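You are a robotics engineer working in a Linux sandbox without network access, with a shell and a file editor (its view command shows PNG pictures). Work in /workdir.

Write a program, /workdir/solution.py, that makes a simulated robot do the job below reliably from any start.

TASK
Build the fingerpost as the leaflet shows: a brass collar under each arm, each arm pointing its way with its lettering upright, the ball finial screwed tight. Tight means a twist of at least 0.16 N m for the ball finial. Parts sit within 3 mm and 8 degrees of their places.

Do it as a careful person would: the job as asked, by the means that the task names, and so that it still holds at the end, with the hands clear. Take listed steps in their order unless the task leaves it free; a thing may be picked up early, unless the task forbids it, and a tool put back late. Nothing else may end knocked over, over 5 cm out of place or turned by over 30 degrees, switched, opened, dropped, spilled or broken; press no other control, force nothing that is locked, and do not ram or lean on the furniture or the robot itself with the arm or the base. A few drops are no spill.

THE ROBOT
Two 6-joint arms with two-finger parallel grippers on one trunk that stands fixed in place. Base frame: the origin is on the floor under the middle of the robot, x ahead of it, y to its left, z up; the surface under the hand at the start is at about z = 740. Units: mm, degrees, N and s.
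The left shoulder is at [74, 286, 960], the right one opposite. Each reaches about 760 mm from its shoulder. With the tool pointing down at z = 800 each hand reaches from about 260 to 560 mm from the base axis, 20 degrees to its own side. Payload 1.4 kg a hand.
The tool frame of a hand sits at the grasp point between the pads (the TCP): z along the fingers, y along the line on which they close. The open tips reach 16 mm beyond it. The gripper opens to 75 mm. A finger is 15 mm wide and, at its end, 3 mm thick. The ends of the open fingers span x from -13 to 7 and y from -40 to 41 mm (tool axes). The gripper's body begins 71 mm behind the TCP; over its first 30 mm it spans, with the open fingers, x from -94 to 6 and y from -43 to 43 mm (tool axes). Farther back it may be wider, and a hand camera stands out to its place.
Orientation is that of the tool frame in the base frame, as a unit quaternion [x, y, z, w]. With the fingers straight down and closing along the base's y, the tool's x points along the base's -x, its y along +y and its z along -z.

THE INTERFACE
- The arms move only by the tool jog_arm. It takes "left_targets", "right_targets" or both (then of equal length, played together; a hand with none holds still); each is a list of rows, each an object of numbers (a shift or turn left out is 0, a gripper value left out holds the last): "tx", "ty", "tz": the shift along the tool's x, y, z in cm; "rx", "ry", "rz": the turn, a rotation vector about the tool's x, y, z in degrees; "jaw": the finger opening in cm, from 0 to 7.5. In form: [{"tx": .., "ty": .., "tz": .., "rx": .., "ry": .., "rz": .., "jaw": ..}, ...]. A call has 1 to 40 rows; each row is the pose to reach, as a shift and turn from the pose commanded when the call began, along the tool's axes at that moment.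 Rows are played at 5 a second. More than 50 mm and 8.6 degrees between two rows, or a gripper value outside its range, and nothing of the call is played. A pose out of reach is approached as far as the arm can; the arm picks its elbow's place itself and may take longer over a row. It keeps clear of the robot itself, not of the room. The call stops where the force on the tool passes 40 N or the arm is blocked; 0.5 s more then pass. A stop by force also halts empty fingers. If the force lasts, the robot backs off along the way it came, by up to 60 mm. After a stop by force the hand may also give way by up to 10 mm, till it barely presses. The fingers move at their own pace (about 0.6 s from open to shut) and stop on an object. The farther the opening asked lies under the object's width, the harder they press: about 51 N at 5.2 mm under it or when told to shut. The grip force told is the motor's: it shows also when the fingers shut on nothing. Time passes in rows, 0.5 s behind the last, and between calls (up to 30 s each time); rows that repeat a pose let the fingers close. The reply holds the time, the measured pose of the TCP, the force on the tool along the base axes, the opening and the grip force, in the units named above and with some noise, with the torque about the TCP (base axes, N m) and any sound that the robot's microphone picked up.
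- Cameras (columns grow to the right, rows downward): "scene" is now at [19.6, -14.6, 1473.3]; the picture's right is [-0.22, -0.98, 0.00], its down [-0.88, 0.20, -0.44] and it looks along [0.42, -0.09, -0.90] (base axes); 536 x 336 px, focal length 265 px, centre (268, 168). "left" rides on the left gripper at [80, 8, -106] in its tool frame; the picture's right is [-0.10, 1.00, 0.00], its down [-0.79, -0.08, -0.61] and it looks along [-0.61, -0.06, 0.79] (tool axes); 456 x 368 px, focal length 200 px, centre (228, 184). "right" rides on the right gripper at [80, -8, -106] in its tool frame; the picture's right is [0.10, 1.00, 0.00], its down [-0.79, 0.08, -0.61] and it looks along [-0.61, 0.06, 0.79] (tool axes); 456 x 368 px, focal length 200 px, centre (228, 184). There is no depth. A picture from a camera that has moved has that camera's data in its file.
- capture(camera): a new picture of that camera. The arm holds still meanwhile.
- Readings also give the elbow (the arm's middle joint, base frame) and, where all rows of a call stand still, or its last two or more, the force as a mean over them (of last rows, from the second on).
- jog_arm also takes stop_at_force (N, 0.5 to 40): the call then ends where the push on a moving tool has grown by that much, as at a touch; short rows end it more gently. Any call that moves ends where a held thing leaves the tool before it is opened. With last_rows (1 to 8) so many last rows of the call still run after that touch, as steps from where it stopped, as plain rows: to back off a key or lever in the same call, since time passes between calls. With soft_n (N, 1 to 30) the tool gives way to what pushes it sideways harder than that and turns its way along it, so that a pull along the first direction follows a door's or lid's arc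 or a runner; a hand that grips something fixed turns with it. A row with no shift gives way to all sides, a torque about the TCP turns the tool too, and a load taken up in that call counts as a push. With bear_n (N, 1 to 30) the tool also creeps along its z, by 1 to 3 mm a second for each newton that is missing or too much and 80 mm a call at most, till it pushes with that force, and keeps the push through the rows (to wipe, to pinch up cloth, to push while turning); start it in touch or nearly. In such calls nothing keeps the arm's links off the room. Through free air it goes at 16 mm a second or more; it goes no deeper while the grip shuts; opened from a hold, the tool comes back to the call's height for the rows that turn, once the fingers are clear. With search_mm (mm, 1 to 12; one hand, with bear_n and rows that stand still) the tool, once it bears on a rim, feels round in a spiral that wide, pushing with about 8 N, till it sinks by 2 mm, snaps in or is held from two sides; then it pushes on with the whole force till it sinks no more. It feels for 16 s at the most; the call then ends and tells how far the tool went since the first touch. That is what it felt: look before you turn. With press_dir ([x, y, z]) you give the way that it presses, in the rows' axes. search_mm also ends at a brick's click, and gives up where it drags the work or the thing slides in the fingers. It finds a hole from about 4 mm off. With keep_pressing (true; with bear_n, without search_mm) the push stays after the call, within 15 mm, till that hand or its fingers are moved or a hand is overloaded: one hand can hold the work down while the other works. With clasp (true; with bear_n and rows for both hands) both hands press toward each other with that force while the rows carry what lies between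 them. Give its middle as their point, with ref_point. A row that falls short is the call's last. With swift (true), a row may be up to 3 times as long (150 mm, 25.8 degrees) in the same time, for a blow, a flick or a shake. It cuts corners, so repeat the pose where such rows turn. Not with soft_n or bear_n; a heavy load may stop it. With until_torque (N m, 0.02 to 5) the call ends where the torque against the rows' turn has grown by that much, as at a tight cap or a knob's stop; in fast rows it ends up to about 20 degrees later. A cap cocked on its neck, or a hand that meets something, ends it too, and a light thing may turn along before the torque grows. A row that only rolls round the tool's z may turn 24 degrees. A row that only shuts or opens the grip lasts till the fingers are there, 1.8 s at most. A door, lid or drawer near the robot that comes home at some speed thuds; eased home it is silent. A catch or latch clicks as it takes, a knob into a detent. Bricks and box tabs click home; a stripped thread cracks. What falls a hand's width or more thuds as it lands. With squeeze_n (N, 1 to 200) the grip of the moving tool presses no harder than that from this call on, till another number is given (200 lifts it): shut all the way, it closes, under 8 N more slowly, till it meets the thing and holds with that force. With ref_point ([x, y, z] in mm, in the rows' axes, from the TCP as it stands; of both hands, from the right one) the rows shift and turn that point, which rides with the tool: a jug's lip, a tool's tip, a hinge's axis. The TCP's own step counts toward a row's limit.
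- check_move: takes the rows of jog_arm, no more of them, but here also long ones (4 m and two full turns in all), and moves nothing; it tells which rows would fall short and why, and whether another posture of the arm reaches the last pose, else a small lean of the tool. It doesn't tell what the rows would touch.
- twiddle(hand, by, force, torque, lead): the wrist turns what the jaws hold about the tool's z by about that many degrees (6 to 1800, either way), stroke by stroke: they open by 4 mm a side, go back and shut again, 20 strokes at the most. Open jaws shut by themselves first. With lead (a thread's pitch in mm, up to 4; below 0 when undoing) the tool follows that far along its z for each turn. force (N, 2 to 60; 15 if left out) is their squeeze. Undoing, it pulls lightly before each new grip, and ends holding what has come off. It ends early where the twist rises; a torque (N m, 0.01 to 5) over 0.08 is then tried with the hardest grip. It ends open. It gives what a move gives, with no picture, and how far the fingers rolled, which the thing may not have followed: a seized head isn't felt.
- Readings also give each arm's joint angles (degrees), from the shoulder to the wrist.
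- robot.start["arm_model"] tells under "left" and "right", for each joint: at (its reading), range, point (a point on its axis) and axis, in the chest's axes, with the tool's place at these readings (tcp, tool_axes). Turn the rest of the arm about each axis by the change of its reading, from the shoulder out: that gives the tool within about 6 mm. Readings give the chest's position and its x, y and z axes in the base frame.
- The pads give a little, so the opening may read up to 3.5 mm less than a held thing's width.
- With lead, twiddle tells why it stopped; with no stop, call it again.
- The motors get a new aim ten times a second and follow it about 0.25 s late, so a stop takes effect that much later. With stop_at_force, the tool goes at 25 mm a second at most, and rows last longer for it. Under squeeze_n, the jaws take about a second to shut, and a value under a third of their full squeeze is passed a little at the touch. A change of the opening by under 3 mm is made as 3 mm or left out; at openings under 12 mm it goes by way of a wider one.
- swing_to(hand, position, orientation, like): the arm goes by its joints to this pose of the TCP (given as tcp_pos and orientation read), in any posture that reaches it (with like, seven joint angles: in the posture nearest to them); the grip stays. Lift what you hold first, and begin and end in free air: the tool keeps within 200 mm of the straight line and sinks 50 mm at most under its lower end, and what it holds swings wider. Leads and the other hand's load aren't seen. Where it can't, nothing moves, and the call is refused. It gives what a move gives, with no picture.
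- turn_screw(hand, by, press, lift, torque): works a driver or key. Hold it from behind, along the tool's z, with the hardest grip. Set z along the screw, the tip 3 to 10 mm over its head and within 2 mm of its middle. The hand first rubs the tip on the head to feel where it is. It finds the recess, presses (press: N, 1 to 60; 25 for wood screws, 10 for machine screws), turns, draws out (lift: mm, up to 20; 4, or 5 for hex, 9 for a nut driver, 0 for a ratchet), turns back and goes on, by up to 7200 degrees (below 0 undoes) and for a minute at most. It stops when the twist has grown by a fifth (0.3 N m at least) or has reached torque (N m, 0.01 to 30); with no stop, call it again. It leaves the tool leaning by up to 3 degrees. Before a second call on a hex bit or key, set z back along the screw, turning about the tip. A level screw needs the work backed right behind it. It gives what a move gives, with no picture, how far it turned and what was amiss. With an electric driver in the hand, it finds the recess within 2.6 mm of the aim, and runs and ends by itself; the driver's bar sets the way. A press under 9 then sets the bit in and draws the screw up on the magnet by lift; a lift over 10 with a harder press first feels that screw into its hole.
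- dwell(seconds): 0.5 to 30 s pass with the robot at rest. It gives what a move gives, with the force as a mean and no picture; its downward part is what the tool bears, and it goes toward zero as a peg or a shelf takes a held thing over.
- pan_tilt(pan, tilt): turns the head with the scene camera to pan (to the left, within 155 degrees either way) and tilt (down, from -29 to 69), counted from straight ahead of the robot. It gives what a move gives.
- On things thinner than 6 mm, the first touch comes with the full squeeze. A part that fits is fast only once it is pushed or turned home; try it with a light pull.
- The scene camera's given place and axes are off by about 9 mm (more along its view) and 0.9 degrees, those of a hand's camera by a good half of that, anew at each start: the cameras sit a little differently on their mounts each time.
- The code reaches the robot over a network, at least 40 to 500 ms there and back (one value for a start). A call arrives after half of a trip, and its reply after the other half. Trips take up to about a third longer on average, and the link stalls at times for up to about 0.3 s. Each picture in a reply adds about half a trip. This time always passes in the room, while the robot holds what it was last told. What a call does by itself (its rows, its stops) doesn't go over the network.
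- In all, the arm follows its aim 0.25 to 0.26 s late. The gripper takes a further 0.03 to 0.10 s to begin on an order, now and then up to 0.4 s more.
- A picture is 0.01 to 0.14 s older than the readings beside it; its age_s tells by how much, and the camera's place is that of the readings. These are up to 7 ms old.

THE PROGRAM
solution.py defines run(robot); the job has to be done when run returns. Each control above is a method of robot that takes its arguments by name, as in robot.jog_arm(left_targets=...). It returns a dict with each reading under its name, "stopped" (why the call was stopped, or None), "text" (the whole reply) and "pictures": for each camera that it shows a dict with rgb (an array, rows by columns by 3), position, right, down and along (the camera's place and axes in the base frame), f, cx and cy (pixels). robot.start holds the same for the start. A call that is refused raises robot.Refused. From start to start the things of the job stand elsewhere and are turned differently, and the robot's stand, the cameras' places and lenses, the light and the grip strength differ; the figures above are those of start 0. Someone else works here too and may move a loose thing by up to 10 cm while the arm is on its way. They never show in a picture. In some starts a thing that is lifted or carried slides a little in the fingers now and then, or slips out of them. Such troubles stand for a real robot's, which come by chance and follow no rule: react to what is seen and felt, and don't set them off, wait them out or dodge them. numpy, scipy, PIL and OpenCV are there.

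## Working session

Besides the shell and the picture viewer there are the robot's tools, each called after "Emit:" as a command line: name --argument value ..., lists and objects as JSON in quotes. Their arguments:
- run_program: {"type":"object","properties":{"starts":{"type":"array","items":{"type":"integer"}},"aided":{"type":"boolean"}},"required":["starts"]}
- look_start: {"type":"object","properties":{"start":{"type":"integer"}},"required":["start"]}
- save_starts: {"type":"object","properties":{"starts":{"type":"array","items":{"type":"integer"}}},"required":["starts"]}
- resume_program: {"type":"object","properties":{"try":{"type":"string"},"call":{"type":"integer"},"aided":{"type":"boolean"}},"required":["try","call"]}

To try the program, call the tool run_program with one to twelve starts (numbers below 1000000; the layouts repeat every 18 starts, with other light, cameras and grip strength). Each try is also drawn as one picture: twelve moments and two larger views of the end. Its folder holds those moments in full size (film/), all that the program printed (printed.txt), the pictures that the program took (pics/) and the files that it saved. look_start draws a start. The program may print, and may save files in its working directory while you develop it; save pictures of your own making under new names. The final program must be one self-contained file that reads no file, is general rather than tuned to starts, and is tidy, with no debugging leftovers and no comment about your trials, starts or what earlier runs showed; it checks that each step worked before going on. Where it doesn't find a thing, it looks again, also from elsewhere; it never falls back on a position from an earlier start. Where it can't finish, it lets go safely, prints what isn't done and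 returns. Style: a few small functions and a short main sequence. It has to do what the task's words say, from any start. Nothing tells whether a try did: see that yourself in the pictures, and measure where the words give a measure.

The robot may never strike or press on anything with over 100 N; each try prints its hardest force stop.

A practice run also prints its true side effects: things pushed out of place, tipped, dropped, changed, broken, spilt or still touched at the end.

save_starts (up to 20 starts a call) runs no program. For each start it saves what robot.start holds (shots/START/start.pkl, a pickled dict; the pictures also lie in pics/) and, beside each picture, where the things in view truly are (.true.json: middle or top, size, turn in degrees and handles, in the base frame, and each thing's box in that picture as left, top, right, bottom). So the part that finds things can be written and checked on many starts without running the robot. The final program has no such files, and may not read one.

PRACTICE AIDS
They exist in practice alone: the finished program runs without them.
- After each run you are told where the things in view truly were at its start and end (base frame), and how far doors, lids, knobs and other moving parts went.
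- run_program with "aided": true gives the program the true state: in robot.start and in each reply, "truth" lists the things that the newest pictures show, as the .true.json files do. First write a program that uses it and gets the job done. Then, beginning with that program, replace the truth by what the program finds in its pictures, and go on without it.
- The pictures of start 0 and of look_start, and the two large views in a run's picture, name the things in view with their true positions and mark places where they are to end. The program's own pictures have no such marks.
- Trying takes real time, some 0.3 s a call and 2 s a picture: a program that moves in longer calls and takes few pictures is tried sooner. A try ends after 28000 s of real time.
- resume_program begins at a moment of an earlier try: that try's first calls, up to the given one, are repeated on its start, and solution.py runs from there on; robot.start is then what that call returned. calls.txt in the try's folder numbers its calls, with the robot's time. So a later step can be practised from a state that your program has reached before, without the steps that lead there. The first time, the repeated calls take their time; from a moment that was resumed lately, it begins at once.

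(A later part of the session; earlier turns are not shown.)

```bash
cd /workdir; wc -l src/*.py; cat src/p0_geometry.py src/p1_vision.py
```

```text
  260 src/p0_geometry.py
  290 src/p1_vision.py
  191 src/p2_hand.py
  240 src/p3_bench.py
   92 src/p4_calibrate.py
  136 src/p5_plan.py
  245 src/p6_steps.py
  115 src/p7_main.py
 1569 total
"""Builds the fingerpost of the leaflet: post, five collars and arms in turn, ball finial.

The head camera finds the parts; the hand cameras measure them by fitting solid models to their
edges. Poses are 4x4 matrices in millimetres, angles are in degrees.
"""
from functools import cached_property

import cv2
import numpy as np
from numpy.linalg import inv, norm
from scipy.ndimage import gaussian_filter
from scipy.spatial import ConvexHull
from scipy.spatial.transform import Rotation

TABLE = 740.0
# The leaflet's arms from the bottom up, with their ways from the foot's brass plate.
ARMS = {'blue': 90, 'yellow': -90, 'green': 0, 'red': 90, 'white': -90}
WORDS = {'blue': ('BEACH', 82), 'yellow': ('PARKING', 92), 'green': ('GARDEN', 94), 'red': ('CAFE', 63),
         'white': ('CABINS', 86)}  # each with its length
BOSS, POST_TOP, STUD, TIER = 44, 234, 10, 38
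X, Y, Z = np.eye(3)


class Trouble(Exception):
    """A step did not work."""


# ---------------------------------------------------------------- poses

def frame(position=(0, 0, 0), rotation=(0, 0, 0)):
    """Poses from positions and rotation vectors; both may be arrays."""
    position, rotation = np.broadcast_arrays(np.asarray(position, float), np.radians(rotation))
    pose = np.zeros(position.shape[:-1] + (4, 4))
    matrices = Rotation.from_rotvec(rotation.reshape(-1, 3).copy()).as_matrix()
    pose[..., :3, :3] = matrices.reshape(position.shape + (3,))
    pose[..., :3, 3], pose[..., 3, 3] = position, 1
    return pose


def turn(axis, angle):
    return frame(rotation=np.multiply.outer(angle, axis))


def at(pose):
    return pose[..., :3, 3]


def rotation_of(pose):
    vectors = Rotation.from_matrix(pose[..., :3, :3].reshape(-1, 3, 3)).as_rotvec(degrees=True)
    return vectors.reshape(pose.shape[:-2] + (3,))


def yaw_of(vector):
    return np.degrees(np.arctan2(vector[..., 1], vector[..., 0]))


def apply(pose, points):
    return points @ np.swapaxes(pose[..., :3, :3], -1, -2) + pose[..., None, :3, 3]


def nudged(pose, step, pivot=None):
    """The pose shifted by step[:3] and turned by step[3:], about the pivot or else its own origin."""
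    step, pivot = np.asarray(step, float), at(pose) if pivot is None else pivot
    return frame(pivot + step[..., :3], step[..., 3:]) @ frame(-pivot) @ pose


def step_to(start, end):
    return np.concatenate([at(end) - at(start), rotation_of(end @ inv(start))], -1)


def raised(pose, height):
    return frame(np.multiply.outer(height, Z)) @ pose


def drawn_back(tool, distance):
    """The tool moved upward in the plane of its fingers."""
    way = Z - tool[..., :3, 1] * tool[..., 2, 1, None]
    return frame(distance * way / (norm(way, axis=-1, keepdims=True) + 1e-6)) @ tool


def products(*factors):
    """Every product of one pose from each factor."""
    poses = np.eye(4)[None]
    for factor in factors:
        poses = (poses[:, None] @ np.reshape(factor, (-1, 4, 4))).reshape(-1, 4, 4)
    return poses


def grid(*axes):
    return np.stack(np.meshgrid(*axes, indexing='ij'), -1).reshape(-1, len(axes)).astype(float)


def leaning(headings, leans):
    """The tool pointing down, leaning toward each heading by each angle."""
    return products(turn(Z, headings), turn(Y, 180 - np.array(leans)))


# ---------------------------------------------------------------- shapes

class Solid:
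    """A convex piece: corners, face planes, and edges with the normals of their two faces."""

    def __init__(self, paint, points):
        hull = ConvexHull(points)
        self.paint, self.corners = paint, hull.points[hull.vertices]
        self.planes = np.unique(hull.equations.round(5), axis=0)
        normals = hull.equations[:, :3]
        self.edges = np.array([[*hull.points[np.delete(face, k)], normals[i], normals[j]]
                               for i, face in enumerate(hull.simplices)
                               for k, j in enumerate(hull.neighbors[i])
                               if i < j and normals[i] @ normals[j] < 0.9999])


def box(paint, xs, ys, zs):
    return Solid(paint, grid(xs, ys, zs))


def square(paint, side, zs):
    return box(paint, (-side / 2, side / 2), (-side / 2, side / 2), zs)


def lathe(paint, profile):
    points = np.array([(1.005 * radius, 0, z) for radius, z in profile])
    return Solid(paint, apply(turn(Z, np.arange(0, 360, 15)), points).reshape(-1, 3))


def sign_arm(colour):
    blade = np.vstack([grid((12, 116), (-6, 6), (-13, 13)), grid([130], (-6, 6), [0])])
    return [Solid(colour, blade), square('dark', 24, (-13, 13)),
            square(None, 12.6, (13, 13.1)), square(None, 12.6, (-13.1, -13))]


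def fingers(opening):
    """The two fingers in the tool frame, each as its tip and its root."""
    sections = [grid(xs, (opening / 2, opening / 2 + thick), [z]) for xs, thick, z in
                (((-3, 6.5), 3, 15.5), ((-25, 9), 5.5, -15), ((-60, 14), 20, -66))]
    return [Solid('dark', np.vstack(sections[i:i + 2]) * (1, side, 1))
            for i in (0, 1) for side in (1, -1)]


# Origins: under the foot (x to its brass plate), on top of the post's square part, and in the
# middle of a collar, of an arm's hub (x along the blade) and of the finial's ball.
BODY = box('dark', (-94, 14), (-45, 45), (-104, -62))
SHAPES = {
    'foot': [square('dark', 120, (0, 13.3)), box('brass', (33.7, 53.6), (-28, 28), (13.3, 16)),
             square('dark', 38, (13.3, BOSS)), square(None, 13, (BOSS, BOSS + 0.1))],
    'post': [Solid('white', np.vstack([grid((-6, 6), (-6, 6), (-220, -2)), grid((-4, 4), (-4, 4), [0])])),
             lathe(None, [(2.8, 0), (2.8, STUD)])],
    'collar': [lathe('brass', [(12.8, -5.8), (12.8, 5.8)]), lathe(None, [(9, 5.8), (9, 5.9)]),
               lathe(None, [(9, -5.9), (9, -5.8)])],
    'finial': [lathe('brass', [(16 * np.sin(a), 16 * np.cos(a)) for a in np.linspace(0, np.pi, 13)]),
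               lathe('brass', [(12, -26), (12, -23), (7, -14)]), lathe(None, [(3.5, -26.1), (3.5, -26)])],
    'tray': [box('wood', (-160, 160), (-115, 115), (0, 4))]
    + [box('wood', (156 * s, 160 * s), (-115, 115), (4, 13)) for s in (1, -1)]
    + [box('wood', (-160, 160), (111 * s, 115 * s), (4, 13)) for s in (1, -1)],
    'rests': [box('wood', (x - 5, x + 5), (-20, 20), (4, 12)) for x in (-75, 75)],
    'leaflet': [Solid('white', np.vstack([grid((0, 193), (-210, 210), [0]), grid([135], (-210, 210), [265])]))],
    'hand': fingers(75) + [BODY, box('dark', (-90, 102), (-30, 30), (-130, -98)),
                           box('dark', (-90, 0), (-45, 45), (-210, -104))],
    'limb': [Solid('white', np.vstack([grid((-50, 45), (-50, 50), [40]), grid((-110, 50), (-55, 55), [-290])]))],
    'wrist': [box('dark', (-108, 40), (-42, 42), (-110, 38))],
    'stand': [box('dark', (-150, 174), (-420, 420), (600, 935))],
    **{colour: sign_arm(colour) for colour in ARMS}}


def corners_of(kind):
    return np.vstack([solid.corners for solid in SHAPES[kind]])


def twins(kind):
    """The turns that leave a part's shape as it is."""
    pitch = {'collar': 15, 'finial': 15, 'post': 90, 'foot': 90}.get(kind, 360)
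    return turn(Z, np.arange(0, 360, pitch))


class Thing:
    """A part at a pose; its riders are solids in its frame that may hide it, such as fingers."""

    def __init__(self, kind, pose, riders=()):
        self.kind, self.pose, self.riders = kind, pose, riders

    @property
    def middle(self):
        corners = corners_of(self.kind)
        return apply(self.pose, (corners.min(0) + corners.max(0))[None] / 2)[0]


def hand_spheres(opening):
    """Spheres (x, y, z, radius) that fill the hand, in the tool frame."""
    spheres = [(x, side * (opening / 2 + radius), z, radius) for side in (1, -1)
               for z, back, front, radius in ((14, -2, 5, 1.6), (7, -7, 5.5, 2), (0, -12, 6, 2.3), (-15, -22, 6, 3),
                                              (-30, -31, 5, 5.5), (-44, -38, 4, 8), (-58, -46, 4, 10))
               for x in np.linspace(back, front, 2 + int((front - back) / 13))]
    spheres += [(*p, 22) for p in grid((-72, -42, -12), (-22, 0, 22), [-86])]
    spheres += [(-44, 0, -128, 38), (-44, 0, -166, 40), (22, 0, -114, 11), (44, 0, -114, 11),
                (66, 0, -114, 11), (86, 8, -113, 16), (86, -8, -113, 16)]
    return np.array(spheres)


def part_spheres(kind, pose):
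    """Points along a part's edges, as spheres without size."""
    edges = np.vstack([solid.edges for solid in SHAPES[kind]])
    points = np.vstack([np.linspace(a, b, 2 + int(norm(b - a) / 10)) for a, b, _, _ in edges])
    points = points[np.unique(np.floor(points / 8), axis=0, return_index=True)[1]]
    return np.c_[apply(pose, points), np.zeros(len(points))]


def clearance(poses, spheres, things):
    """For each pose, the least gap between the spheres carried by it and the things, up to 40 mm."""
    points = apply(poses, spheres[:, :3]).reshape(-1, 3)
    radii, gaps = np.tile(spheres[:, 3], len(poses)), np.full(len(points), 40.0)
    lowest, highest = (points.min(0) - radii.max() - 40, points.max(0) + radii.max() + 40)
    for thing in things:
        for solid in SHAPES[thing.kind][thing.kind == 'tray':]:  # a tray's floor counts as table
            corners = apply(thing.pose, solid.corners)
            if np.any(corners.min(0) > highest) or np.any(corners.max(0) < lowest):
                continue
            local = apply(inv(thing.pose), points)
            outside = np.maximum(np.maximum(solid.corners.min(0) - local, local - solid.corners.max(0)), 0)
            bound = np.sqrt(np.einsum('ij,ij->i', outside, outside)) - radii
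            near = bound < gaps
            depth = (local[near] @ solid.planes[:, :3].T + solid.planes[:, 3]).max(-1) - radii[near]
            gaps[near] = np.minimum(gaps[near], np.where(depth > 0, np.maximum(depth, bound[near]), depth))
    return gaps.reshape(len(poses), -1).min(1)


def headroom(poses, spheres):
    """For each pose, how far the lowest of its spheres is above the table."""
    return (apply(poses, spheres[:, :3])[..., 2] - spheres[:, 3]).min(-1) - TABLE


# ---------------------------------------------------------------- arm kinematics

UPPER, FORE, WRIST, GRIPPER = 264.0, 252.2, 74.0, np.array([44.2, 0, 166.3])
LINKS = ((Z, 20 * X), (Y, UPPER * Z), (Y, FORE * Z), (Y, WRIST * Z), (X, 0 * Z), (Z, GRIPPER))
LOWEST, HIGHEST = np.array([-100, -35, 14, -74, -88, -118]), np.array([100, 110, 158, 102, 88, 118])


def link_poses(shoulder, joints):
    """The poses at the ends of the six links; the last is the tool's."""
    poses = [shoulder]
    for i, (axis, link) in enumerate(LINKS):
        poses.append(poses[-1] @ turn(axis, joints[..., i]) @ frame(link))
    return poses[1:]


def joints_for(shoulder, pose):
    """The joint angles for tool poses, elbow up; the elbow's is negative beyond the reach."""
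    pose = inv(shoulder) @ pose
    wrist = at(pose @ frame(-GRIPPER))
    swing = yaw_of(wrist)
    rest = Rotation.from_matrix((turn(Z, -swing) @ pose)[..., :3, :3].reshape(-1, 3, 3))
    pitch, lean, roll = rest.as_euler('YXZ').T.reshape((3,) + swing.shape)
    out = norm(wrist[..., :2], axis=-1) - 20 - WRIST * np.sin(pitch)
    up = wrist[..., 2] - WRIST * np.cos(pitch)
    cosine = (out ** 2 + up ** 2 - UPPER ** 2 - FORE ** 2) / (2 * UPPER * FORE)
    bend = np.arccos(np.clip(cosine, -1, 1))
    lift = np.arctan2(out, up) - np.arctan2(FORE * np.sin(bend), UPPER + FORE * np.cos(bend))
    return np.degrees(np.stack([np.radians(swing), lift, np.where(cosine > 1, 1 - cosine, bend),
                                pitch % (2 * np.pi) - lift - bend, lean, roll], -1))
from p0_geometry import *
# ---------------------------------------------------------------- seeing

# Coloured paints as log(red/green), log(green/blue); grey ones as weights of greyness and brightness.
HUES = {'brass': (0.22, 0.68), 'wood': (0.1, 0.21), 'blue': (-0.4, -0.48), 'yellow': (0.19, 0.9),
        'green': (-0.4, 0.26), 'red': (0.88, 0.08)}
GREYS = {'dark': (0, -1.6), 'white': (4.5, 1.2)}
# The ways that a loose part can lie: its turn, and its origin's height above what it lies on.
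LYING = {**dict.fromkeys(('leaflet', 'tray', 'foot'), [((0, 0, 0), 0)]),
         'post': [((0, 90, 0), 6)],
         'collar': [((0, 0, 0), 6), ((90, 0, 0), 13)],
         'finial': [((0, 81, 0), 16), ((0, 0, 0), 26)],
         **dict.fromkeys(ARMS, [((0, 0, 0), 13), ((0, -90, 0), 12), ((90, 2.1, -2.1), 12.5)])}
RANDOM = np.random.default_rng(0)


def ramp(value, zero, one):
    return np.clip((value - zero) / (one - zero), 0, 1)


def lookup(image, pixels):
    """The image's values at pixels, interpolated."""
    flat = np.float32(pixels).reshape(-1, 2)
    padded = np.resize(flat, (len(flat) // 1000 + 1, 1000, 2))
    values = cv2.remap(image, padded, None, cv2.INTER_LINEAR, borderMode=cv2.BORDER_CONSTANT)
    return values.reshape((-1,) + image.shape[2:])[:len(flat)].reshape(pixels.shape[:-1] + image.shape[2:])


def tints(rgb):
    logs = np.log(rgb + 0.05)
    return np.dstack([-np.diff(logs), logs.max(2)])


class View:
    """A picture with its camera's pose; `free` marks the pixels that may be used."""

    def __init__(self, picture, pose, first_picture):
        self.pose, self.focal = pose, picture['f']
        self.centre = np.array([picture['cx'], picture['cy']]) - 0.5
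        self.rgb = cv2.GaussianBlur(np.float32(picture['rgb']) / 255, (0, 0), 0.6)
        self.tints = tints(self.rgb) - np.median(tints(np.float32(first_picture['rgb']) / 255), axis=(0, 1))
        self.free = np.pad(np.ones(np.subtract(self.rgb.shape[:2], 6), np.float32), 3)
        self.shades = {}

    def shade(self, paint):
        """A map that is higher where the picture looks more like the paint."""
        if paint in self.shades:
            return self.shades[paint]
        if paint in GREYS:
            greyness = -np.minimum(norm(self.tints[..., :2], axis=2), 0.22)
            shade = np.dstack([greyness, self.tints[..., 2]]) @ GREYS[paint]
        else:
            hue = (self.tints[..., 0] + 1j * self.tints[..., 1]) / complex(*HUES[paint])
            shade = 1.5 * np.clip(hue.real - 1.5 * abs(hue.imag), 0, 1.2)
        return self.shades.setdefault(paint, np.float32(shade))

    @cached_property
    def edges(self):
        """For each of eight directions, a map of how clearly an edge runs that way."""
        east, south = (cv2.Sobel(self.rgb, -1, *order, scale=1 / 8) for order in ((1, 0), (0, 1)))
        slopes = [norm(south * np.cos(way) - east * np.sin(way), axis=2) for way in np.arange(8) * np.pi / 8]
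        maps = np.float32(ramp(slopes - np.roll(slopes, 4, 0), 0.002, 0.03))
        return gaussian_filter(maps, (0, 1, 1)) - 0.7 * gaussian_filter(maps, (0, 5, 5))

    def project(self, points):
        """The pixels of points in the camera's frame."""
        return self.centre + self.focal * points[..., :2] / np.maximum(points[..., 2:], 1)

    def pixels(self, points):
        return self.project(apply(inv(self.pose), points))

    def cover(self, solids, pose, margin):
        for solid in solids:
            hull = cv2.convexHull(np.int32(self.pixels(apply(pose, solid.corners)).round()))
            cv2.fillConvexPoly(self.free, hull, 0)
            cv2.polylines(self.free, [hull], True, 0, 2 * margin)


class Wires:
    """Sample points on the edges of a part, with their directions, faces' normals and paints."""

    def __init__(self, kind):
        extent = np.sort(np.ptp(corners_of(kind), axis=0))
        self.width, self.grain = extent[1], max(3.5, extent[1] / 13)
        spacing = max(2, np.sqrt(extent[1] * extent[2]) / 22)
        rows = [(a + (b - a) * share, (b - a) / norm(b - a), one, two, solid.paint)
                for solid in SHAPES[kind] for a, b, one, two in solid.edges if norm(b - a) > 0.5
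                for share in np.linspace(0, 1, 2 * int(norm(b - a) / spacing) + 3)[1::2]]
        self.points, self.along, self.one, self.two, self.paints = map(np.array, zip(*rows))
        self.outward = (self.one + self.two) / norm(self.one + self.two, axis=1, keepdims=True)
        self.sharp = (self.one * self.two).sum(1) < 0.85

    def facing(self, eyes):
        """How many of each sample's two faces the eyes see: 1 on the outline."""
        return sum(np.int8(eyes @ normals.T > (self.points * normals).sum(1)) for normals in (self.one, self.two))


WIRES = {kind: Wires(kind) for kind in SHAPES}


def hidden(points, eye, things):
    """Which points the things hide from the eye."""
    covered = np.zeros(len(points), bool)
    for thing in things:
        local = apply(inv(thing.pose), np.vstack([eye, points]))
        for solid in (*SHAPES[thing.kind], *thing.riders):
            heights = local @ solid.planes[:, :3].T + solid.planes[:, 3] + 0.15
            slopes = heights[0] - heights[1:]
            crossings = -heights[1:] / np.where(abs(slopes) < 1e-9, 1e-9, slopes)
            covered |= np.where(slopes < 0, crossings, 0).max(1) < np.where(slopes >= 0, crossings, 1).min(1)
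    return covered


def visible_edges(view, thing, others):
    """The indices of the part's edge points in sight, with their pixels and the edges' directions in the picture."""
    wires, seen = WIRES[thing.kind], inv(view.pose) @ thing.pose
    eye = at(inv(seen))
    faces = wires.facing(eye)
    chosen = np.flatnonzero((faces == 1) | (faces == 2) & wires.sharp)
    chosen = chosen[lookup(view.free, view.project(apply(seen, wires.points[chosen]))) > 0.99]
    chosen = chosen[~hidden(apply(thing.pose, wires.points[chosen]), at(view.pose), [thing, *others])]
    points = wires.points[chosen]
    along = np.where(wires.sharp[chosen, None], wires.along[chosen],
                     np.cross(wires.outward[chosen], (points - eye) / norm(eye)))
    pixels = view.project(apply(seen, points))
    along = view.project(apply(seen, points + 0.1 * along)) - pixels
    return chosen, pixels, along / (norm(along, axis=1, keepdims=True) + 1e-12)


def edge_matches(view, thing, others, reach):
    """The part's visible edge points, with the nearest edges in the picture: pixel, normal, weight."""
    chosen, pixels, along = visible_edges(view, thing, others)
    points, normals = WIRES[thing.kind].points[chosen], along[:, ::-1] * (1, -1)
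    offsets = np.arange(-reach - 1, reach + 1.1, 0.5)
    across = pixels[:, None] + normals[:, None] * offsets[:, None]
    profiles = sum(lookup(view.rgb, across + k * along[:, None]) for k in (-1, 0, 1)) / 3
    slopes = norm(profiles[:, 2:] - profiles[:, :-2], axis=2)
    before, here, after = slopes[:, :-2], slopes[:, 1:-1], slopes[:, 2:]
    merit = np.sqrt(here) * np.exp(-(offsets[2:-2] / reach) ** 2) * (here > np.maximum(before, after))
    best = np.arange(len(points)), merit.argmax(1)
    bend = np.minimum(before[best] - 2 * here[best] + after[best], -1e-6)
    shifts = offsets[2:-2][best[1]] + np.clip((before[best] - after[best]) / bend / 4, -0.5, 0.5)
    return points, pixels + normals * shifts[:, None], normals, ramp(here[best], 0.012, 0.07) * (merit[best] > 0)


def edge_misfits(views, matches, pose):
    return np.concatenate([((view.pixels(apply(pose, points)) - pixels) * normals).sum(1)
                           for view, (points, pixels, normals, _) in zip(views, matches)])


def solve(misfits, worth, values, spreads, scales):
    """Gauss-Newton steps with a normal prior on the values; misfits beyond the scale count less and less."""
    prior = 1 / np.array(spreads, float) ** 2
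    for scale in scales:
        now = misfits(values)
        slopes = np.array([misfits(values + unit / 100) - now for unit in np.eye(len(values))]) * 100
        weighted = slopes * worth / (1 + (now / scale) ** 2)
        values = values - np.linalg.solve(weighted @ slopes.T + np.diag(prior), weighted @ now + prior * values)
    return values


def fit(views, thing, spreads, others=(), reaches=(5, 3, 2, 2), pivot=None, step=np.zeros(6)):
    """Fits a part to the pictures' edges within the spreads of its shift and turn; gives the share that agree."""
    start = thing.pose
    thing.pose = nudged(start, step, pivot)
    for reach in reaches:
        matches = [edge_matches(view, thing, others, reach) for view in views]
        worth = np.concatenate([match[3] * 100 / (len(match[3]) + 40) for match in matches])
        step = solve(lambda step: edge_misfits(views, matches, nudged(start, step, pivot)),
                     worth, step, spreads, reach / np.array([2, 3, 4]))
        thing.pose = nudged(start, step, pivot)
    strong = np.concatenate([match[3] > 0.1 for match in matches])
    return np.sum(strong & (abs(edge_misfits(views, matches, thing.pose)) < 1)) / (len(strong) + 5)


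def likeness(view, kind, poses, depth=3, detail=150):
    """For each pose, how well the part's outline parts its paints from their surroundings (up to 1)."""
    wires, seen, scores = WIRES[kind], inv(view.pose) @ poses, []
    outline = wires.facing(at(inv(seen))) == 1
    stride = 1 + int(outline[0].sum() / detail)
    for paint in set(wires.paints) - {None}:
        which, samples = (index[::stride] for index in np.nonzero(outline & (wires.paints == paint)))
        turns = seen[which, :3, :3]
        points = np.einsum('nij,nj->ni', turns, wires.points[samples]) + at(seen)[which]
        outward = np.einsum('nij,nj->ni', turns, depth * wires.outward[samples])
        inside, outside = view.project(points - outward), view.project(points + outward)
        free = lookup(view.free, inside) * lookup(view.free, outside)
        merit = np.tanh(1.5 * (lookup(view.shade(paint), inside) - lookup(view.shade(paint), outside))) * free
        ways = np.radians(yaw_of(outside - inside))
        total, east, north, count = (np.bincount(which, values, len(poses)) for values in
                                     (merit, merit * np.cos(ways), merit * np.sin(ways), 0.35 + 0.65 * free))
        scores.append((total - 0.6 * np.hypot(east, north)) / np.maximum(count, 1))
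    return 0.7 * np.mean(scores, 0) + 0.3 * np.min(scores, 0)


def likeliest(view, kind, poses, spreads, pivot=None):
    """The best of the poses, improved by ever smaller random steps, and its likeness."""
    grain = WIRES[kind].grain
    for scale in (1, 0.6, 0.35, 0.2, 0):
        scores = np.concatenate([likeness(view, kind, some, grain * (0.6 + 0.4 * scale), 200 - 160 * scale)
                                 for some in np.array_split(poses, 1 + len(poses) // 2000)])
        best = poses[np.argsort(-scores)[:12]]
        poses = nudged(best[:, None], RANDOM.normal(0, 1, (12, 40, 6)) * spreads * scale, pivot).reshape(-1, 4, 4)
    return scores.max(), best[0]


def support(view, thing, others, poses, pivot):
    """For poses close to the part's own, how clearly the picture shows its edges and the paint within them.

    Edges near the pivot count most, and so do the few that run across the many.
    """
    wires, seen = WIRES[thing.kind], inv(view.pose) @ poses
    chosen, _, along = visible_edges(view, thing, others)
    points, outward = wires.points[chosen], 1.5 * wires.outward[chosen]
    weights = 1 / (1 + (norm(apply(thing.pose, points) - pivot, axis=1) / 50) ** 2)
    weights *= 20 / ((along @ along.T) ** 8 @ weights + 8)
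    pixels = np.clip(view.project(apply(seen, points)) + 0.5, 0, np.subtract(view.free.shape[::-1], 1))
    columns, rows = np.int32(np.moveaxis(pixels, 2, 0))
    merit = view.edges[np.int32(np.round(yaw_of(along) / 22.5)) % 8, rows, columns]
    outline = wires.facing(at(inv(thing.pose) @ view.pose))[chosen] == 1
    for paint in set(wires.paints[chosen[outline]]) - {None, 'white'}:
        part = outline & (wires.paints[chosen] == paint)
        inside, outside = (lookup(view.shade(paint), view.project(apply(seen, points[part] + side * outward[part])))
                           for side in (-1, 1))
        merit[:, part] += 0.6 * np.tanh(1.5 * (inside - outside))
    return (merit * view.free[rows, columns]) @ weights / (weights.sum() + 1)


def measure(views, thing, spreads, others=(), pivot=None):
    """Like `fit`, from several likely starts: for a part that may be off by more than its edges are apart."""
    pivot = at(thing.pose) if pivot is None else pivot
    steps = RANDOM.normal(0, 1, (2000, 6)) * spreads * np.repeat([1.8, 0.5], 3)
    scores = sum(support(view, thing, others, nudged(thing.pose, steps, pivot), pivot) for view in views)
    pixels = np.hstack([view.pixels(pivot + steps[:, :3]) for view in views])
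    step, results = np.zeros(6), []
    for _ in range(8):
        rival = Thing(thing.kind, thing.pose, thing.riders)
        share = fit(views, rival, spreads, others, (3, 2, 2, 1.5), pivot, step)
        clarity = np.mean([support(view, rival, others, rival.pose[None], pivot) for view in views])
        moved = step_to(frame(pivot), rival.pose @ inv(thing.pose) @ frame(pivot))
        results.append((share + clarity - 0.003 * np.sum((moved / spreads) ** 2), share, rival.pose))
        step = steps[scores.argmax()]
        scores[norm(pixels - pixels[scores.argmax()], axis=1) < 3] = -np.inf
    _, share, thing.pose = max(results, key=lambda result: result[0])
    return share


def search(view, kind, xs, ys, level):
    """For each way to lie at that level with its middle within these ranges: the part's likeness and best pose."""
    wires, found = WIRES[kind], []
    xs, ys = np.arange(*xs, wires.grain), np.arange(*ys, wires.grain)
    pitch = min(30, 100 * wires.grain / np.ptp(corners_of(kind), axis=0).max() * 2)
    for rotation, height in LYING[kind]:
        lying = frame((0, 0, level + height), rotation)
        middle = Thing(kind, lying).middle
        pixels = view.pixels(grid(xs, ys, middle[2:])).reshape(len(xs), len(ys), 2)
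        free, tint = lookup(view.free, pixels), lookup(view.shade(wires.paints[0]), pixels)
        inner, outer = (cv2.GaussianBlur(tint * free, (0, 0), size) / (cv2.GaussianBlur(free, (0, 0), size) + 1e-3)
                        for size in np.array([0.25, 1]) * wires.width / wires.grain)
        widest = {'leaflet': 40, 'tray': 30, 'collar': 0 if height < 10 else 90}.get(kind, 180)
        yaws = turn(Z, np.arange(-widest, widest + 1, pitch))
        places = grid(xs, ys, [0])[np.argsort(np.ravel((outer - inner) * free))[:2500 if kind == 'leaflet' else 300]]
        poses = products(frame(places), yaws, frame(-middle * (1, 1, 0)), lying)
        found.append(likeliest(view, kind, poses, np.array([wires.grain, wires.grain, 0, 0, 0, pitch]) / 2))
    return found


def post_end(view, post):
    """Measures the post at the end that its pose takes for the plain one; gives how much a stud shows there."""
    end = at(post.pose @ frame(-220 * Z))
    measure([view], post, [3, 3, 0.5, 0.5, 0.5, 1], pivot=end)
    slid = post.pose @ frame(np.outer(np.arange(-20, 20, 0.5), Z))
    post.pose = slid[support(view, post, (), slid, end).argmax()]
    across = np.cross(post.pose[:3, 2], end - at(view.pose))
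    beyond = apply(post.pose, np.outer(range(-228, -222), Z)) + np.outer(range(-4, 5, 2), across / norm(across))[:, None]
    return abs(np.diff(lookup(np.log(view.rgb + 0.05), view.pixels(beyond)), 2, axis=0)).mean()


def uprightness(view, arm):
    """How much better the arm's word matches the face in sight upright than upside down."""
    word, length = WORDS[arm.kind]
    letters = cv2.putText(np.zeros((120, 700), np.uint8), word, (10, 90), cv2.FONT_HERSHEY_TRIPLEX, 3, 255, 4)
    x, y, width, height = cv2.boundingRect(letters)
    letters = cv2.resize(np.float32(letters[y:y + height, x:x + width]), (length, 16), interpolation=cv2.INTER_AREA)
    side = np.sign(at(inv(arm.pose) @ view.pose)[1])
    points = grid(range(11, -12, -1), [6 * side], 67 - side * np.arange(-length / 2 - 4, length / 2 + 5))[:, ::-1]
    face = lookup(view.rgb, view.pixels(apply(arm.pose, points))).mean(1).reshape(23, -1)
    ink, letters = abs(face - np.median(face)), gaussian_filter(letters, 0.8, mode='constant')
    upright, over = (cv2.matchTemplate(image, letters, cv2.TM_CCOEFF_NORMED).max() for image in (ink, np.flip(ink)))
    return upright - over
```

```bash
cd /workdir; cat src/p2_hand.py src/p3_bench.py
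```

```text
from p1_vision import *
# ---------------------------------------------------------------- one arm with its hand

FOREARM_SPHERES = np.array([(0.2 * z, 0, z, 42) for z in np.linspace(-240, 0, 7)])
WRIST_SPHERES = np.array([(-72, 0, 0, 40), (-60, 0, -35, 38), (-25, 0, -74, 42), (0, 0, -37, 38)])
CEILING = 1180  # nothing is carried higher
LEVERS = np.array([8, 8, 6, 4, 3, 2.5])  # about how far the hand goes for a degree of each joint
# What the readings leave out: six joint offsets, the shoulder's shift and turn, the camera's shift and turn.
USUAL_ERROR = np.array([0, 1.4, -0.2, 0, 0, 0, 0, 0, 1.7, 0, -1.1, 0, 0, 0, 0, 0, 0, 0])
ERROR_SPREAD = np.array([0.5, 0.2, 0.3, 2, 1.3, 2.6, 2, 1, 1.4, 0.12, 0.2, 0.2, 3.3, 3.3, 5.5, 0.3, 0.3, 0.3])


def camera_pose(picture):
    axes = np.transpose([picture['right'], picture['down'], picture['along']])
    return frame(picture['position'], Rotation.from_matrix(axes).as_rotvec(degrees=True))


def arm_gaps(links, things, above=0):
    """The room round the forearm and the wrist, over a level above the table."""
    return np.min([clearance(links[2], FOREARM_SPHERES, things), clearance(links[3], WRIST_SPHERES, things),
                   headroom(links[3], WRIST_SPHERES) - above], 0)


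class Hand:
    """An arm, moved in true poses: its readings are corrected by the calibration in `error`."""

    def __init__(self, robot, name):
        self.robot, self.name = robot, name
        self.note(robot.start)
        self.side = 1 if name == 'left' else -1
        self.shoulder = frame((60, 300 * self.side, 960))
        self.correct(np.zeros(18))
        self.calibrated = False
        self.mount = inv(self.read_pose) @ camera_pose(robot.start['pictures'][name])
        self.held = None  # a Thing, posed in the tool frame
        self.source = None  # where it was taken from
        self.release = None  # while the fingers are round a part: the opening that lets it go

    def correct(self, unusual):
        """Takes on errors beyond the usual ones; the joints' offsets leave the tool in place at a middle posture."""
        middle = np.array([-8 * self.side, 30, 85, 65, 0, -8 * self.side])
        before, after = at(link_poses(self.shoulder, np.array([middle, middle + unusual[:6]]))[-1])
        self.error = USUAL_ERROR + unusual
        self.true_shoulder = frame(before - after) @ nudged(self.shoulder, self.error[6:12])

    def note(self, reply):
        position, orientation, self.opening, self.force, self.moment = (
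            np.array(reply[f'{self.name}_{key}'])
            for key in ('tcp_pos', 'orientation', 'gripper_width', 'contact_force', 'moment'))
        self.read_pose = frame(position, Rotation.from_quat(orientation).as_rotvec(degrees=True))

    @property
    def joints(self):
        return joints_for(self.shoulder, self.read_pose)

    @property
    def pose(self):
        return self.links(self.joints)[-1]

    @property
    def load(self):
        """The held part in the base frame."""
        return self.held and Thing(self.held.kind, self.pose @ self.held.pose)

    def holding_at(self, pose):
        """The tool's pose that brings the held part to this pose."""
        return pose @ inv(self.held.pose)

    def links(self, joints):
        return link_poses(self.true_shoulder, joints + self.error[:6])

    def joints_for(self, poses):
        return joints_for(self.true_shoulder, poses) - self.error[:6]

    def camera(self, joints):
        return self.links(joints)[-1] @ self.mount @ frame(self.error[12:15], self.error[15:])

    def look(self):
        """A picture of the hand's camera, with the hand's own pixels covered."""
        picture = self.robot.capture(camera=self.name)['pictures'][self.name]
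        self.read_pose = camera_pose(picture) @ inv(self.mount)
        view = View(picture, self.camera(self.joints), self.robot.start['pictures'][self.name])
        view.cover(fingers(self.opening) + [BODY], self.pose, 3 if self.calibrated else 16)
        return view

    def strain(self, poses):
        """A cost for being near the joints' limits; infinite out of reach."""
        joints = self.joints_for(poses)
        slack = np.minimum(joints - LOWEST, HIGHEST - joints)
        return np.where(slack.min(-1) > 4, 3 * np.exp(-np.maximum(slack, 0) / 8).sum(-1), np.inf)

    def gaps(self, joints, things, above=0):
        """The room round the arm, the hand and its load at these joint angles, over a level above the table."""
        links, spheres = self.links(joints), hand_spheres(self.opening)
        if self.held:
            spheres = np.vstack([spheres, part_spheres(self.held.kind, self.held.pose)])
        return np.min([clearance(links[5], spheres, things), headroom(links[5], spheres) - above,
                       arm_gaps(links, things, above), CEILING - at(links[5])[..., 2]], 0)

    def jog(self, rows, **options):
        try:
            reply = self.robot.jog_arm(**{self.name + '_targets': rows}, **options)
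        except self.robot.Refused as refusal:
            raise Trouble(refusal) from None
        self.note(reply)
        if reply['stopped']:
            raise Trouble(reply['stopped'])
        return reply['text']

    def jaw(self, opening, squeeze=200):
        self.jog([{'jaw': min(opening, 75) / 10}], squeeze_n=squeeze)

    def rows(self, path):
        """Joint angles as rows, counted from the measured pose, which undoes the sag."""
        local = inv(self.read_pose) @ link_poses(self.shoulder, path)[-1]
        return [dict(zip(('tx', 'ty', 'tz', 'rx', 'ry', 'rz'), row))
                for row in np.c_[at(local) / 10, rotation_of(local)].tolist()]

    def play(self, path):
        text = self.jog(self.rows(path))
        if 'out of reach' in text and norm((self.joints - path[-1]) * LEVERS) > 25:
            raise Trouble(f'the {self.name} arm falls short')

    def path(self, stations, pace=32):
        """Joint angles from here through the stations, one row apart."""
        path = [self.joints]
        for station in stations:
            poses = link_poses(self.shoulder, np.linspace(path[-1], station, 9))[-1]
            steps = step_to(poses[:-1], poses[1:])
            rows = 8 * max(norm(steps[:, :3], axis=1).max() / pace, norm(steps[:, 3:], axis=1).max() / 6.5)
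            path += list(np.linspace(path[-1], station, int(rows) + 2)[1:])
        return np.array(path[1:])

    def follow(self, path):
        for piece in np.array_split(path, 1 + len(path) // 24):
            self.play(piece)

    def trace(self, poses):
        """Goes through poses that lie close together, in one call."""
        self.play(self.path(self.joints_for(poses)))

    def move(self, pose, pace=12):
        """A straight move."""
        step = step_to(self.pose, pose)
        shares = np.linspace(0, 1, int(norm(step[:3]) / pace) + 2)[1:]
        self.follow(self.path(self.joints_for(nudged(self.pose, np.outer(shares, step)))))

    def settle(self, pose, within=1.0, tries=5):
        for _ in range(tries):
            step = step_to(self.pose, pose)
            if norm(step[:3]) < within and norm(step[3:]) < within:
                break
            self.move(pose)

    def route(self, end, things, margin):
        """Stations on a free way to the joint angles `end`, or None: two trees grow toward each other."""
        ends = np.array([self.joints, end])
        spare = self.gaps(ends, things, margin)

        def reach(start, aim):
            way = np.linspace(start, aim, int(norm((aim - start) * LEVERS) / 12) + 2)
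            wanted = (spare + norm((way[:, None] - ends) * LEVERS, axis=2) / 12).min(1)
            blocked = self.gaps(way, things, margin) < np.minimum(wanted - 2, margin)
            return way[max(blocked.argmax() - 2, 0)] if blocked.any() else aim

        trees, aim = ([[ends[0]]], [[end]]), end
        for attempt in range(250):
            for tree in trees[::(-1) ** attempt]:
                branch = min(tree, key=lambda branch: norm((branch[-1] - aim) * LEVERS))
                aim = reach(branch[-1], aim)
                tree.append(branch + [aim])
            if np.array_equal(trees[0][-1][-1], trees[1][-1][-1]):
                break
            aim = ends[0] + RANDOM.random() * (end - ends[0]) + RANDOM.normal(0, 8 + attempt / 6, 6)
            aim = np.clip(aim, LOWEST + 8, HIGHEST - 8)
        else:
            return None
        ahead, stations = trees[0][-1][1:] + trees[1][-1][-2::-1], [ends[0]]
        while ahead:
            skip = next((i for i in range(len(ahead) - 1, 0, -1) if reach(stations[-1], ahead[i]) is ahead[i]), 0)
            stations, ahead = stations + [ahead[skip]], ahead[skip + 1:]
        dbg('    route', margin, attempt, len(stations) - 1, spare) if attempt else 0  # dev
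        return stations[1:]

    def travel(self, pose, things):
        """Goes to a pose through free air."""
        for margin in (25, 15, 9):
            stations = self.route(self.joints_for(pose), things, margin)
            if stations:
                return self.follow(self.path(stations))
        raise Trouble(f'no free way for the {self.name} arm')
from p2_hand import *
# ---------------------------------------------------------------- what is where

LOOSE = [*ARMS, 'post', 'finial'] + ['collar'] * len(ARMS)
HEADINGS = np.arange(-180, 180, 15)


def refit(view, thing, others, slack):
    """Corrects a resting part that may be off by about `slack`; gives the share of its edges that agree."""
    spreads = np.array([slack, slack, 0, 0, 0, slack / 5])
    guesses = nudged(thing.pose, RANDOM.normal(0, 1, (int(40 * slack), 6)) * spreads)
    start = likeliest(view, thing.kind, guesses, spreads / 3)[1]
    pivot = frame(at(start) if thing.kind == 'finial' else Thing(thing.kind, start).middle)
    turns = range(0, 360, 30) if thing.kind == 'finial' else (0, -4, 4) if thing.kind in ARMS else [0]
    rivals = [Thing(thing.kind, pose) for pose in (thing.pose, *products(pivot, turn(Z, turns), inv(pivot), start))]
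    shares = [fit([view], rival, [3, 3, 1.5, 1, 1, 5], others) for rival in rivals]
    if max(shares) > 0.6:
        thing.pose = rivals[np.argmax(shares)].pose
    return max(shares)


class Bench:
    """The two hands and all that is known of the things on the table."""

    def __init__(self, robot):
        self.robot = robot
        self.hands = self.right, self.left = Hand(robot, 'right'), Hand(robot, 'left')
        self.fixed, self.loose, self.built = [], [], []
        self.due, self.misses = [], []  # the part that may be on the post by now; finds not borne out from near
        self.head_error, self.retrying = np.zeros(3), False

    def things(self, hand=None, but=None):
        """What stands in a hand's way, the other arm included."""
        things = [thing for thing in self.fixed + self.loose + self.built if thing is not but]
        if hand:
            other = self.other(hand)
            links = other.links(other.joints)
            things += [Thing(kind, links[i]) for i, kind in ((1, 'limb'), (2, 'limb'), (3, 'wrist'), (5, 'hand'))]
            things += ([other.load] if other.held else []) + ([] if hand.held else self.due)
        return things + [Thing('stand', np.eye(4))]

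    def other(self, hand):
        return self.left if hand is self.right else self.right

    @property
    def room(self):
        """The corners of a rectangle that is surely table: it spans the trays."""
        middles = np.array([thing.middle[:2] for thing in self.fixed if thing.kind == 'tray'])
        return middles.min(0) - (160, 115), middles.max(0) + (160, 115)

    def level(self, point):
        """The height of the table or of the tray's floor under a point."""
        inside = [np.all(abs(apply(inv(tray.pose), point[None])[0, :2]) < (160, 115))
                  for tray in self.fixed if tray.kind == 'tray']
        return TABLE + 4 * any(inside)

    def park(self, *hands):
        for hand in hands or self.hands:
            home = hand.shoulder @ turn(Z, 45 * hand.side) @ frame((310, 0, 25)) @ leaning(0, 12)[0]
            if norm(at(hand.pose) - at(home)) > 40:
                hand.travel(home, self.things(hand))

    def overview(self):
        self.park()
        self.robot.pan_tilt(pan=0, tilt=52)
        picture = self.robot.capture(camera='scene')['pictures']['scene']
        view = View(picture, frame(self.head_error) @ camera_pose(picture), self.robot.start['pictures']['scene'])
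        for leaflet in self.fixed[:1]:
            view.cover(SHAPES['leaflet'], leaflet.pose, 2)
        return view

    def spot(self, view, kind):
        """The likeliest place of a thing in the head's picture; its pixels are then used up."""
        level = TABLE + {'post': 12, 'leaflet': 0, 'tray': 0, 'foot': 0}.get(kind, 3)
        score, pose = max(search(view, kind, (180, 900), (-620, 620), level), key=lambda result: result[0])
        dbg('spot', kind, round(score, 2), at(pose))  # dev
        view.cover(SHAPES[kind], pose, 1)
        return Thing(kind, pose)

    def survey(self):
        """Finds with the head's camera all that has not been built in yet; what was missed twice is ruled out."""
        view, kinds = self.overview(), ['foot', *LOOSE]
        if not self.fixed:
            self.fixed = [self.spot(view, kind) for kind in ('leaflet', 'tray', 'tray')]
            view.free[3:-3, 3:-3] = 1
        false = [miss for miss in self.misses if sum(norm(miss.middle - other.middle) < 25 for other in self.misses) > 1]
        for thing in self.fixed[:1] + self.built + false:
            view.cover(SHAPES[thing.kind], thing.pose, 2)
        for thing in self.built:
            kinds.remove(thing.kind)
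        self.loose = [self.spot(view, kind) for kind in kinds]

    def vantages(self, hand, point, turns, offsets, things):
        """The free poses with these turns that have the point at one of the offsets, and their costs.

        After a trouble or a miss the costs favour a side at random, so that the next look is from elsewhere.
        """
        poses = products(frame(point), turns, frame(-np.array(offsets)))
        poses = poses[np.isfinite(hand.strain(poses))]
        if len(poses):
            poses = poses[hand.gaps(hand.joints_for(poses), things) > 28]
        if not len(poses):
            raise Trouble('no place to look from')
        whim = np.sin(np.radians(yaw_of(point - at(poses @ hand.mount)) + RANDOM.uniform(0, 360))) / 2
        return poses, hand.strain(poses) + whim * bool(self.retrying or self.misses)

    def look_at(self, hand, point, distance=100, lean=10, face=0 * Z):
        """A picture of the point, with the tool leaning by about that much, from the side of the face's normal."""
        self.park(self.other(hand))
        offsets = grid((30, 60, 90), [0], distance + np.array([0, 50, 110, 180]))
        poses, strain = self.vantages(hand, point, leaning(HEADINGS, range(-10, 66, 5)), offsets, self.things(hand))
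        eyes = at(poses @ hand.mount)
        costs = (strain + abs(poses[:, 2, 0] + np.sin(np.radians(lean))) + 2 * hidden(eyes, point, self.built)
                 + norm(apply(inv(poses), point[None])[:, 0] - offsets[0], axis=1) / 150
                 - 4 * np.minimum((eyes - point) @ face / norm(eyes - point, axis=1), 0.7))
        hand.travel(poses[costs.argmin()], self.things(hand))
        return hand.look()

    def rivals(self, view, thing):
        """The ways in which the part may lie in the picture, near its last place or else farther off."""
        middle, level = thing.middle, self.level(thing.middle)
        level += 8 * (thing.kind == 'post' and level > TABLE)
        for reach in (30, 130):
            found = search(view, thing.kind, middle[0] + (-reach, reach), middle[1] + (-reach, reach), level)
            found = [(score, Thing(thing.kind, pose)) for score, pose in found if score > 0.25]
            found = [(score + refit(view, part, self.built, 3), part) for score, part in found]
            for merit, part in found: dbg('locate', thing.kind, reach, round(merit, 2), part.pose[2, :3].round(1), error=part)  # dev
            if any(merit > 1.05 for merit, _ in found):
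                return sorted(found, key=lambda rival: -rival[0])
            for other in self.things(but=thing):
                if other.kind in LOOSE:
                    view.cover(SHAPES[other.kind], other.pose, 4)
        return []

    def confirm(self, hand, first, rivals):
        """Chooses among rivals by a look from another side; if none holds, the part may lie askew on something."""
        merits, parts = zip(*rivals)
        kind, middle = parts[0].kind, parts[0].middle
        ray, across = at(first.pose) - middle, np.cross(Z, parts[0].pose[:3, 2 * (kind == 'post')])
        view = self.look_at(hand, middle, 150 if kind == 'post' else 90, 20, -across * np.sign(across @ ray))
        seen = [Thing(kind, part.pose) for part in parts]
        shares = [measure([view], part, [3, 3, 1, 1, 1, 2], self.built, part.middle) for part in seen]
        best = np.argmax(np.add(merits, shares))
        dbg('  confirm', np.round(shares, 2).tolist(), seen[best].middle - parts[best].middle, error=seen[best], view=view)  # dev
        if shares[best] > 0.62 and norm(seen[best].middle - parts[best].middle) < 10:
            return parts[best]
        askew = [Thing(kind, frame(lift * ray / ray[2]) @ part.pose) for part in parts for lift in (0, 8, 16)]
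        shares = [measure([first, view], part, [4, 4, 5, 8, 8, 4], self.built, part.middle) for part in askew]
        dbg('  askew', np.round(shares, 2).tolist(), error=askew[np.argmax(shares)])  # dev
        return askew[np.argmax(shares)] if max(shares) > 0.5 else None

    def locate(self, thing):
        """Measures a loose part and its neighbours with the nearer hand's camera; False if it is not there."""
        hand = self.hands[int(thing.middle[1] > 0)]
        view = self.look_at(hand, thing.middle, 170 if thing.kind == 'post' else 100)
        whole = view.free.copy()
        rivals = self.rivals(view, thing)
        found = rivals and (rivals[0][1] if thing.kind == 'foot' else self.confirm(hand, view, rivals))
        if not found:
            return False
        thing.pose, view.free = found.pose, whole
        for other in self.fixed + self.loose:
            if other is not thing and clearance(frame([thing.middle]), np.array([(0, 0, 0, 50)]), [other])[0] < 40:
                share = refit(view, other, [thing, *self.built], 8)
                dbg('  beside', other.kind, round(share, 2), error=other)  # dev
        if thing.kind == 'post':
            self.find_stud(hand, thing)
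        elif thing.kind in ARMS:
            self.read(hand, thing)
        return True

    def read(self, hand, arm):
        """Looks at an arm's lettering, if need be on both faces, to tell which way up the arm is."""
        nearer = arm.pose[:3, 1] * np.sign(arm.pose[:3, 1] @ (at(hand.shoulder) - arm.middle))
        for face in (nearer, -nearer):
            view, seen = self.look_at(hand, arm.middle, 80, 30, face), Thing(arm.kind, arm.pose)
            share = measure([view], seen, [3.5, 3.5, 2, 1, 1, 2], self.built, arm.middle)
            upright = uprightness(view, seen)
            dbg('  read', arm.kind, round(share, 2), '%.2f' % upright, error=seen, view=view)  # dev
            if share > 0.4 and abs(upright) > 0.15:
                arm.pose = arm.pose @ turn(X, 0 if upright > 0 else 180)
                return
        raise Trouble(f'the lettering of the {arm.kind} arm cannot be read')

    def find_stud(self, hand, post):
        """Looks at each end of the lying post to tell where it is and whether it has the stud."""
        flip = frame(-220 * Z, 180 * Y)
        ways = [Thing('post', post.pose @ flip), Thing('post', post.pose)]
        studs = [post_end(self.look_at(hand, at(way.pose @ flip), 70, 0), way) for way in ways]
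        if max(studs) < max(2 * min(studs), 0.1):
            dbg('  stud', studs)  # dev
            raise Trouble('the stud of the post is not seen')
        plain, studded = (ways[index].pose for index in np.argsort(studs))
        post.pose = nudged(plain, step_to(plain, studded @ flip) / 2)
        dbg('  stud', np.round(studs, 2).tolist(), step_to(plain, studded @ flip), error=post)  # dev
        if self.level(post.middle) > TABLE and not any(thing.kind == 'rests' for thing in self.fixed):
            self.fixed.append(Thing('rests', frame(post.middle - 18 * Z, yaw_of(post.pose[:3, 2]) * Z)))

    def find(self, kind):
        """A loose part of this kind, measured; if it is not where it was, the table is searched again."""
        self.misses = []
        for _ in range(6):
            parts = [thing for thing in self.loose if thing.kind == kind]
            thing = min(parts, key=lambda part: norm(part.middle[:2] - (380, 0)))
            if self.locate(thing):
                self.misses = []
                return thing
            self.misses.append(thing)
            self.survey()
        self.misses = []
        raise Trouble(f'no {kind} part in sight')

    def expect(self, kind, height, way=0):
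        """The next part, in its place at this height over the foot and turned by `way` from it."""
        self.due = [Thing(kind, raised(self.built[0].pose, height) @ turn(Z, way))]
        return self.due[0]

    def count_in(self):
        """Notes that the expected part is built in; a search for it while it was missing may have left a false find."""
        self.built, self.due, kind = self.built + self.due, [], self.due[0].kind
        if sum(thing.kind == kind for thing in self.loose + self.built) > LOOSE.count(kind):
            self.survey()

    def follow_foot(self):
        """Finds the foot anew, from afar and then from near; what is built on it goes along."""
        foot = self.built[0]

        def move_to(pose):
            motion = pose @ inv(foot.pose)
            for thing in self.built + self.due:
                thing.pose = motion @ thing.pose

        view = self.overview()
        spotted = self.spot(view, 'foot')
        if 25 < norm(at(spotted.pose) - at(foot.pose)) < 150:
            move_to(min(spotted.pose @ twins('foot'), key=lambda pose: norm(rotation_of(pose @ inv(foot.pose)))))
        seen, view = Thing('foot', foot.pose), self.look_at(self.right, foot.middle, 100, 30)
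        share = refit(view, seen, self.built[1:], 10)
        dbg('follow foot', round(share, 2), step_to(foot.pose, seen.pose), error=seen, view=view)  # dev
        move_to(nudged(foot.pose, step_to(foot.pose, seen.pose) * (1, 1, 0, 0, 0, 1)))
```

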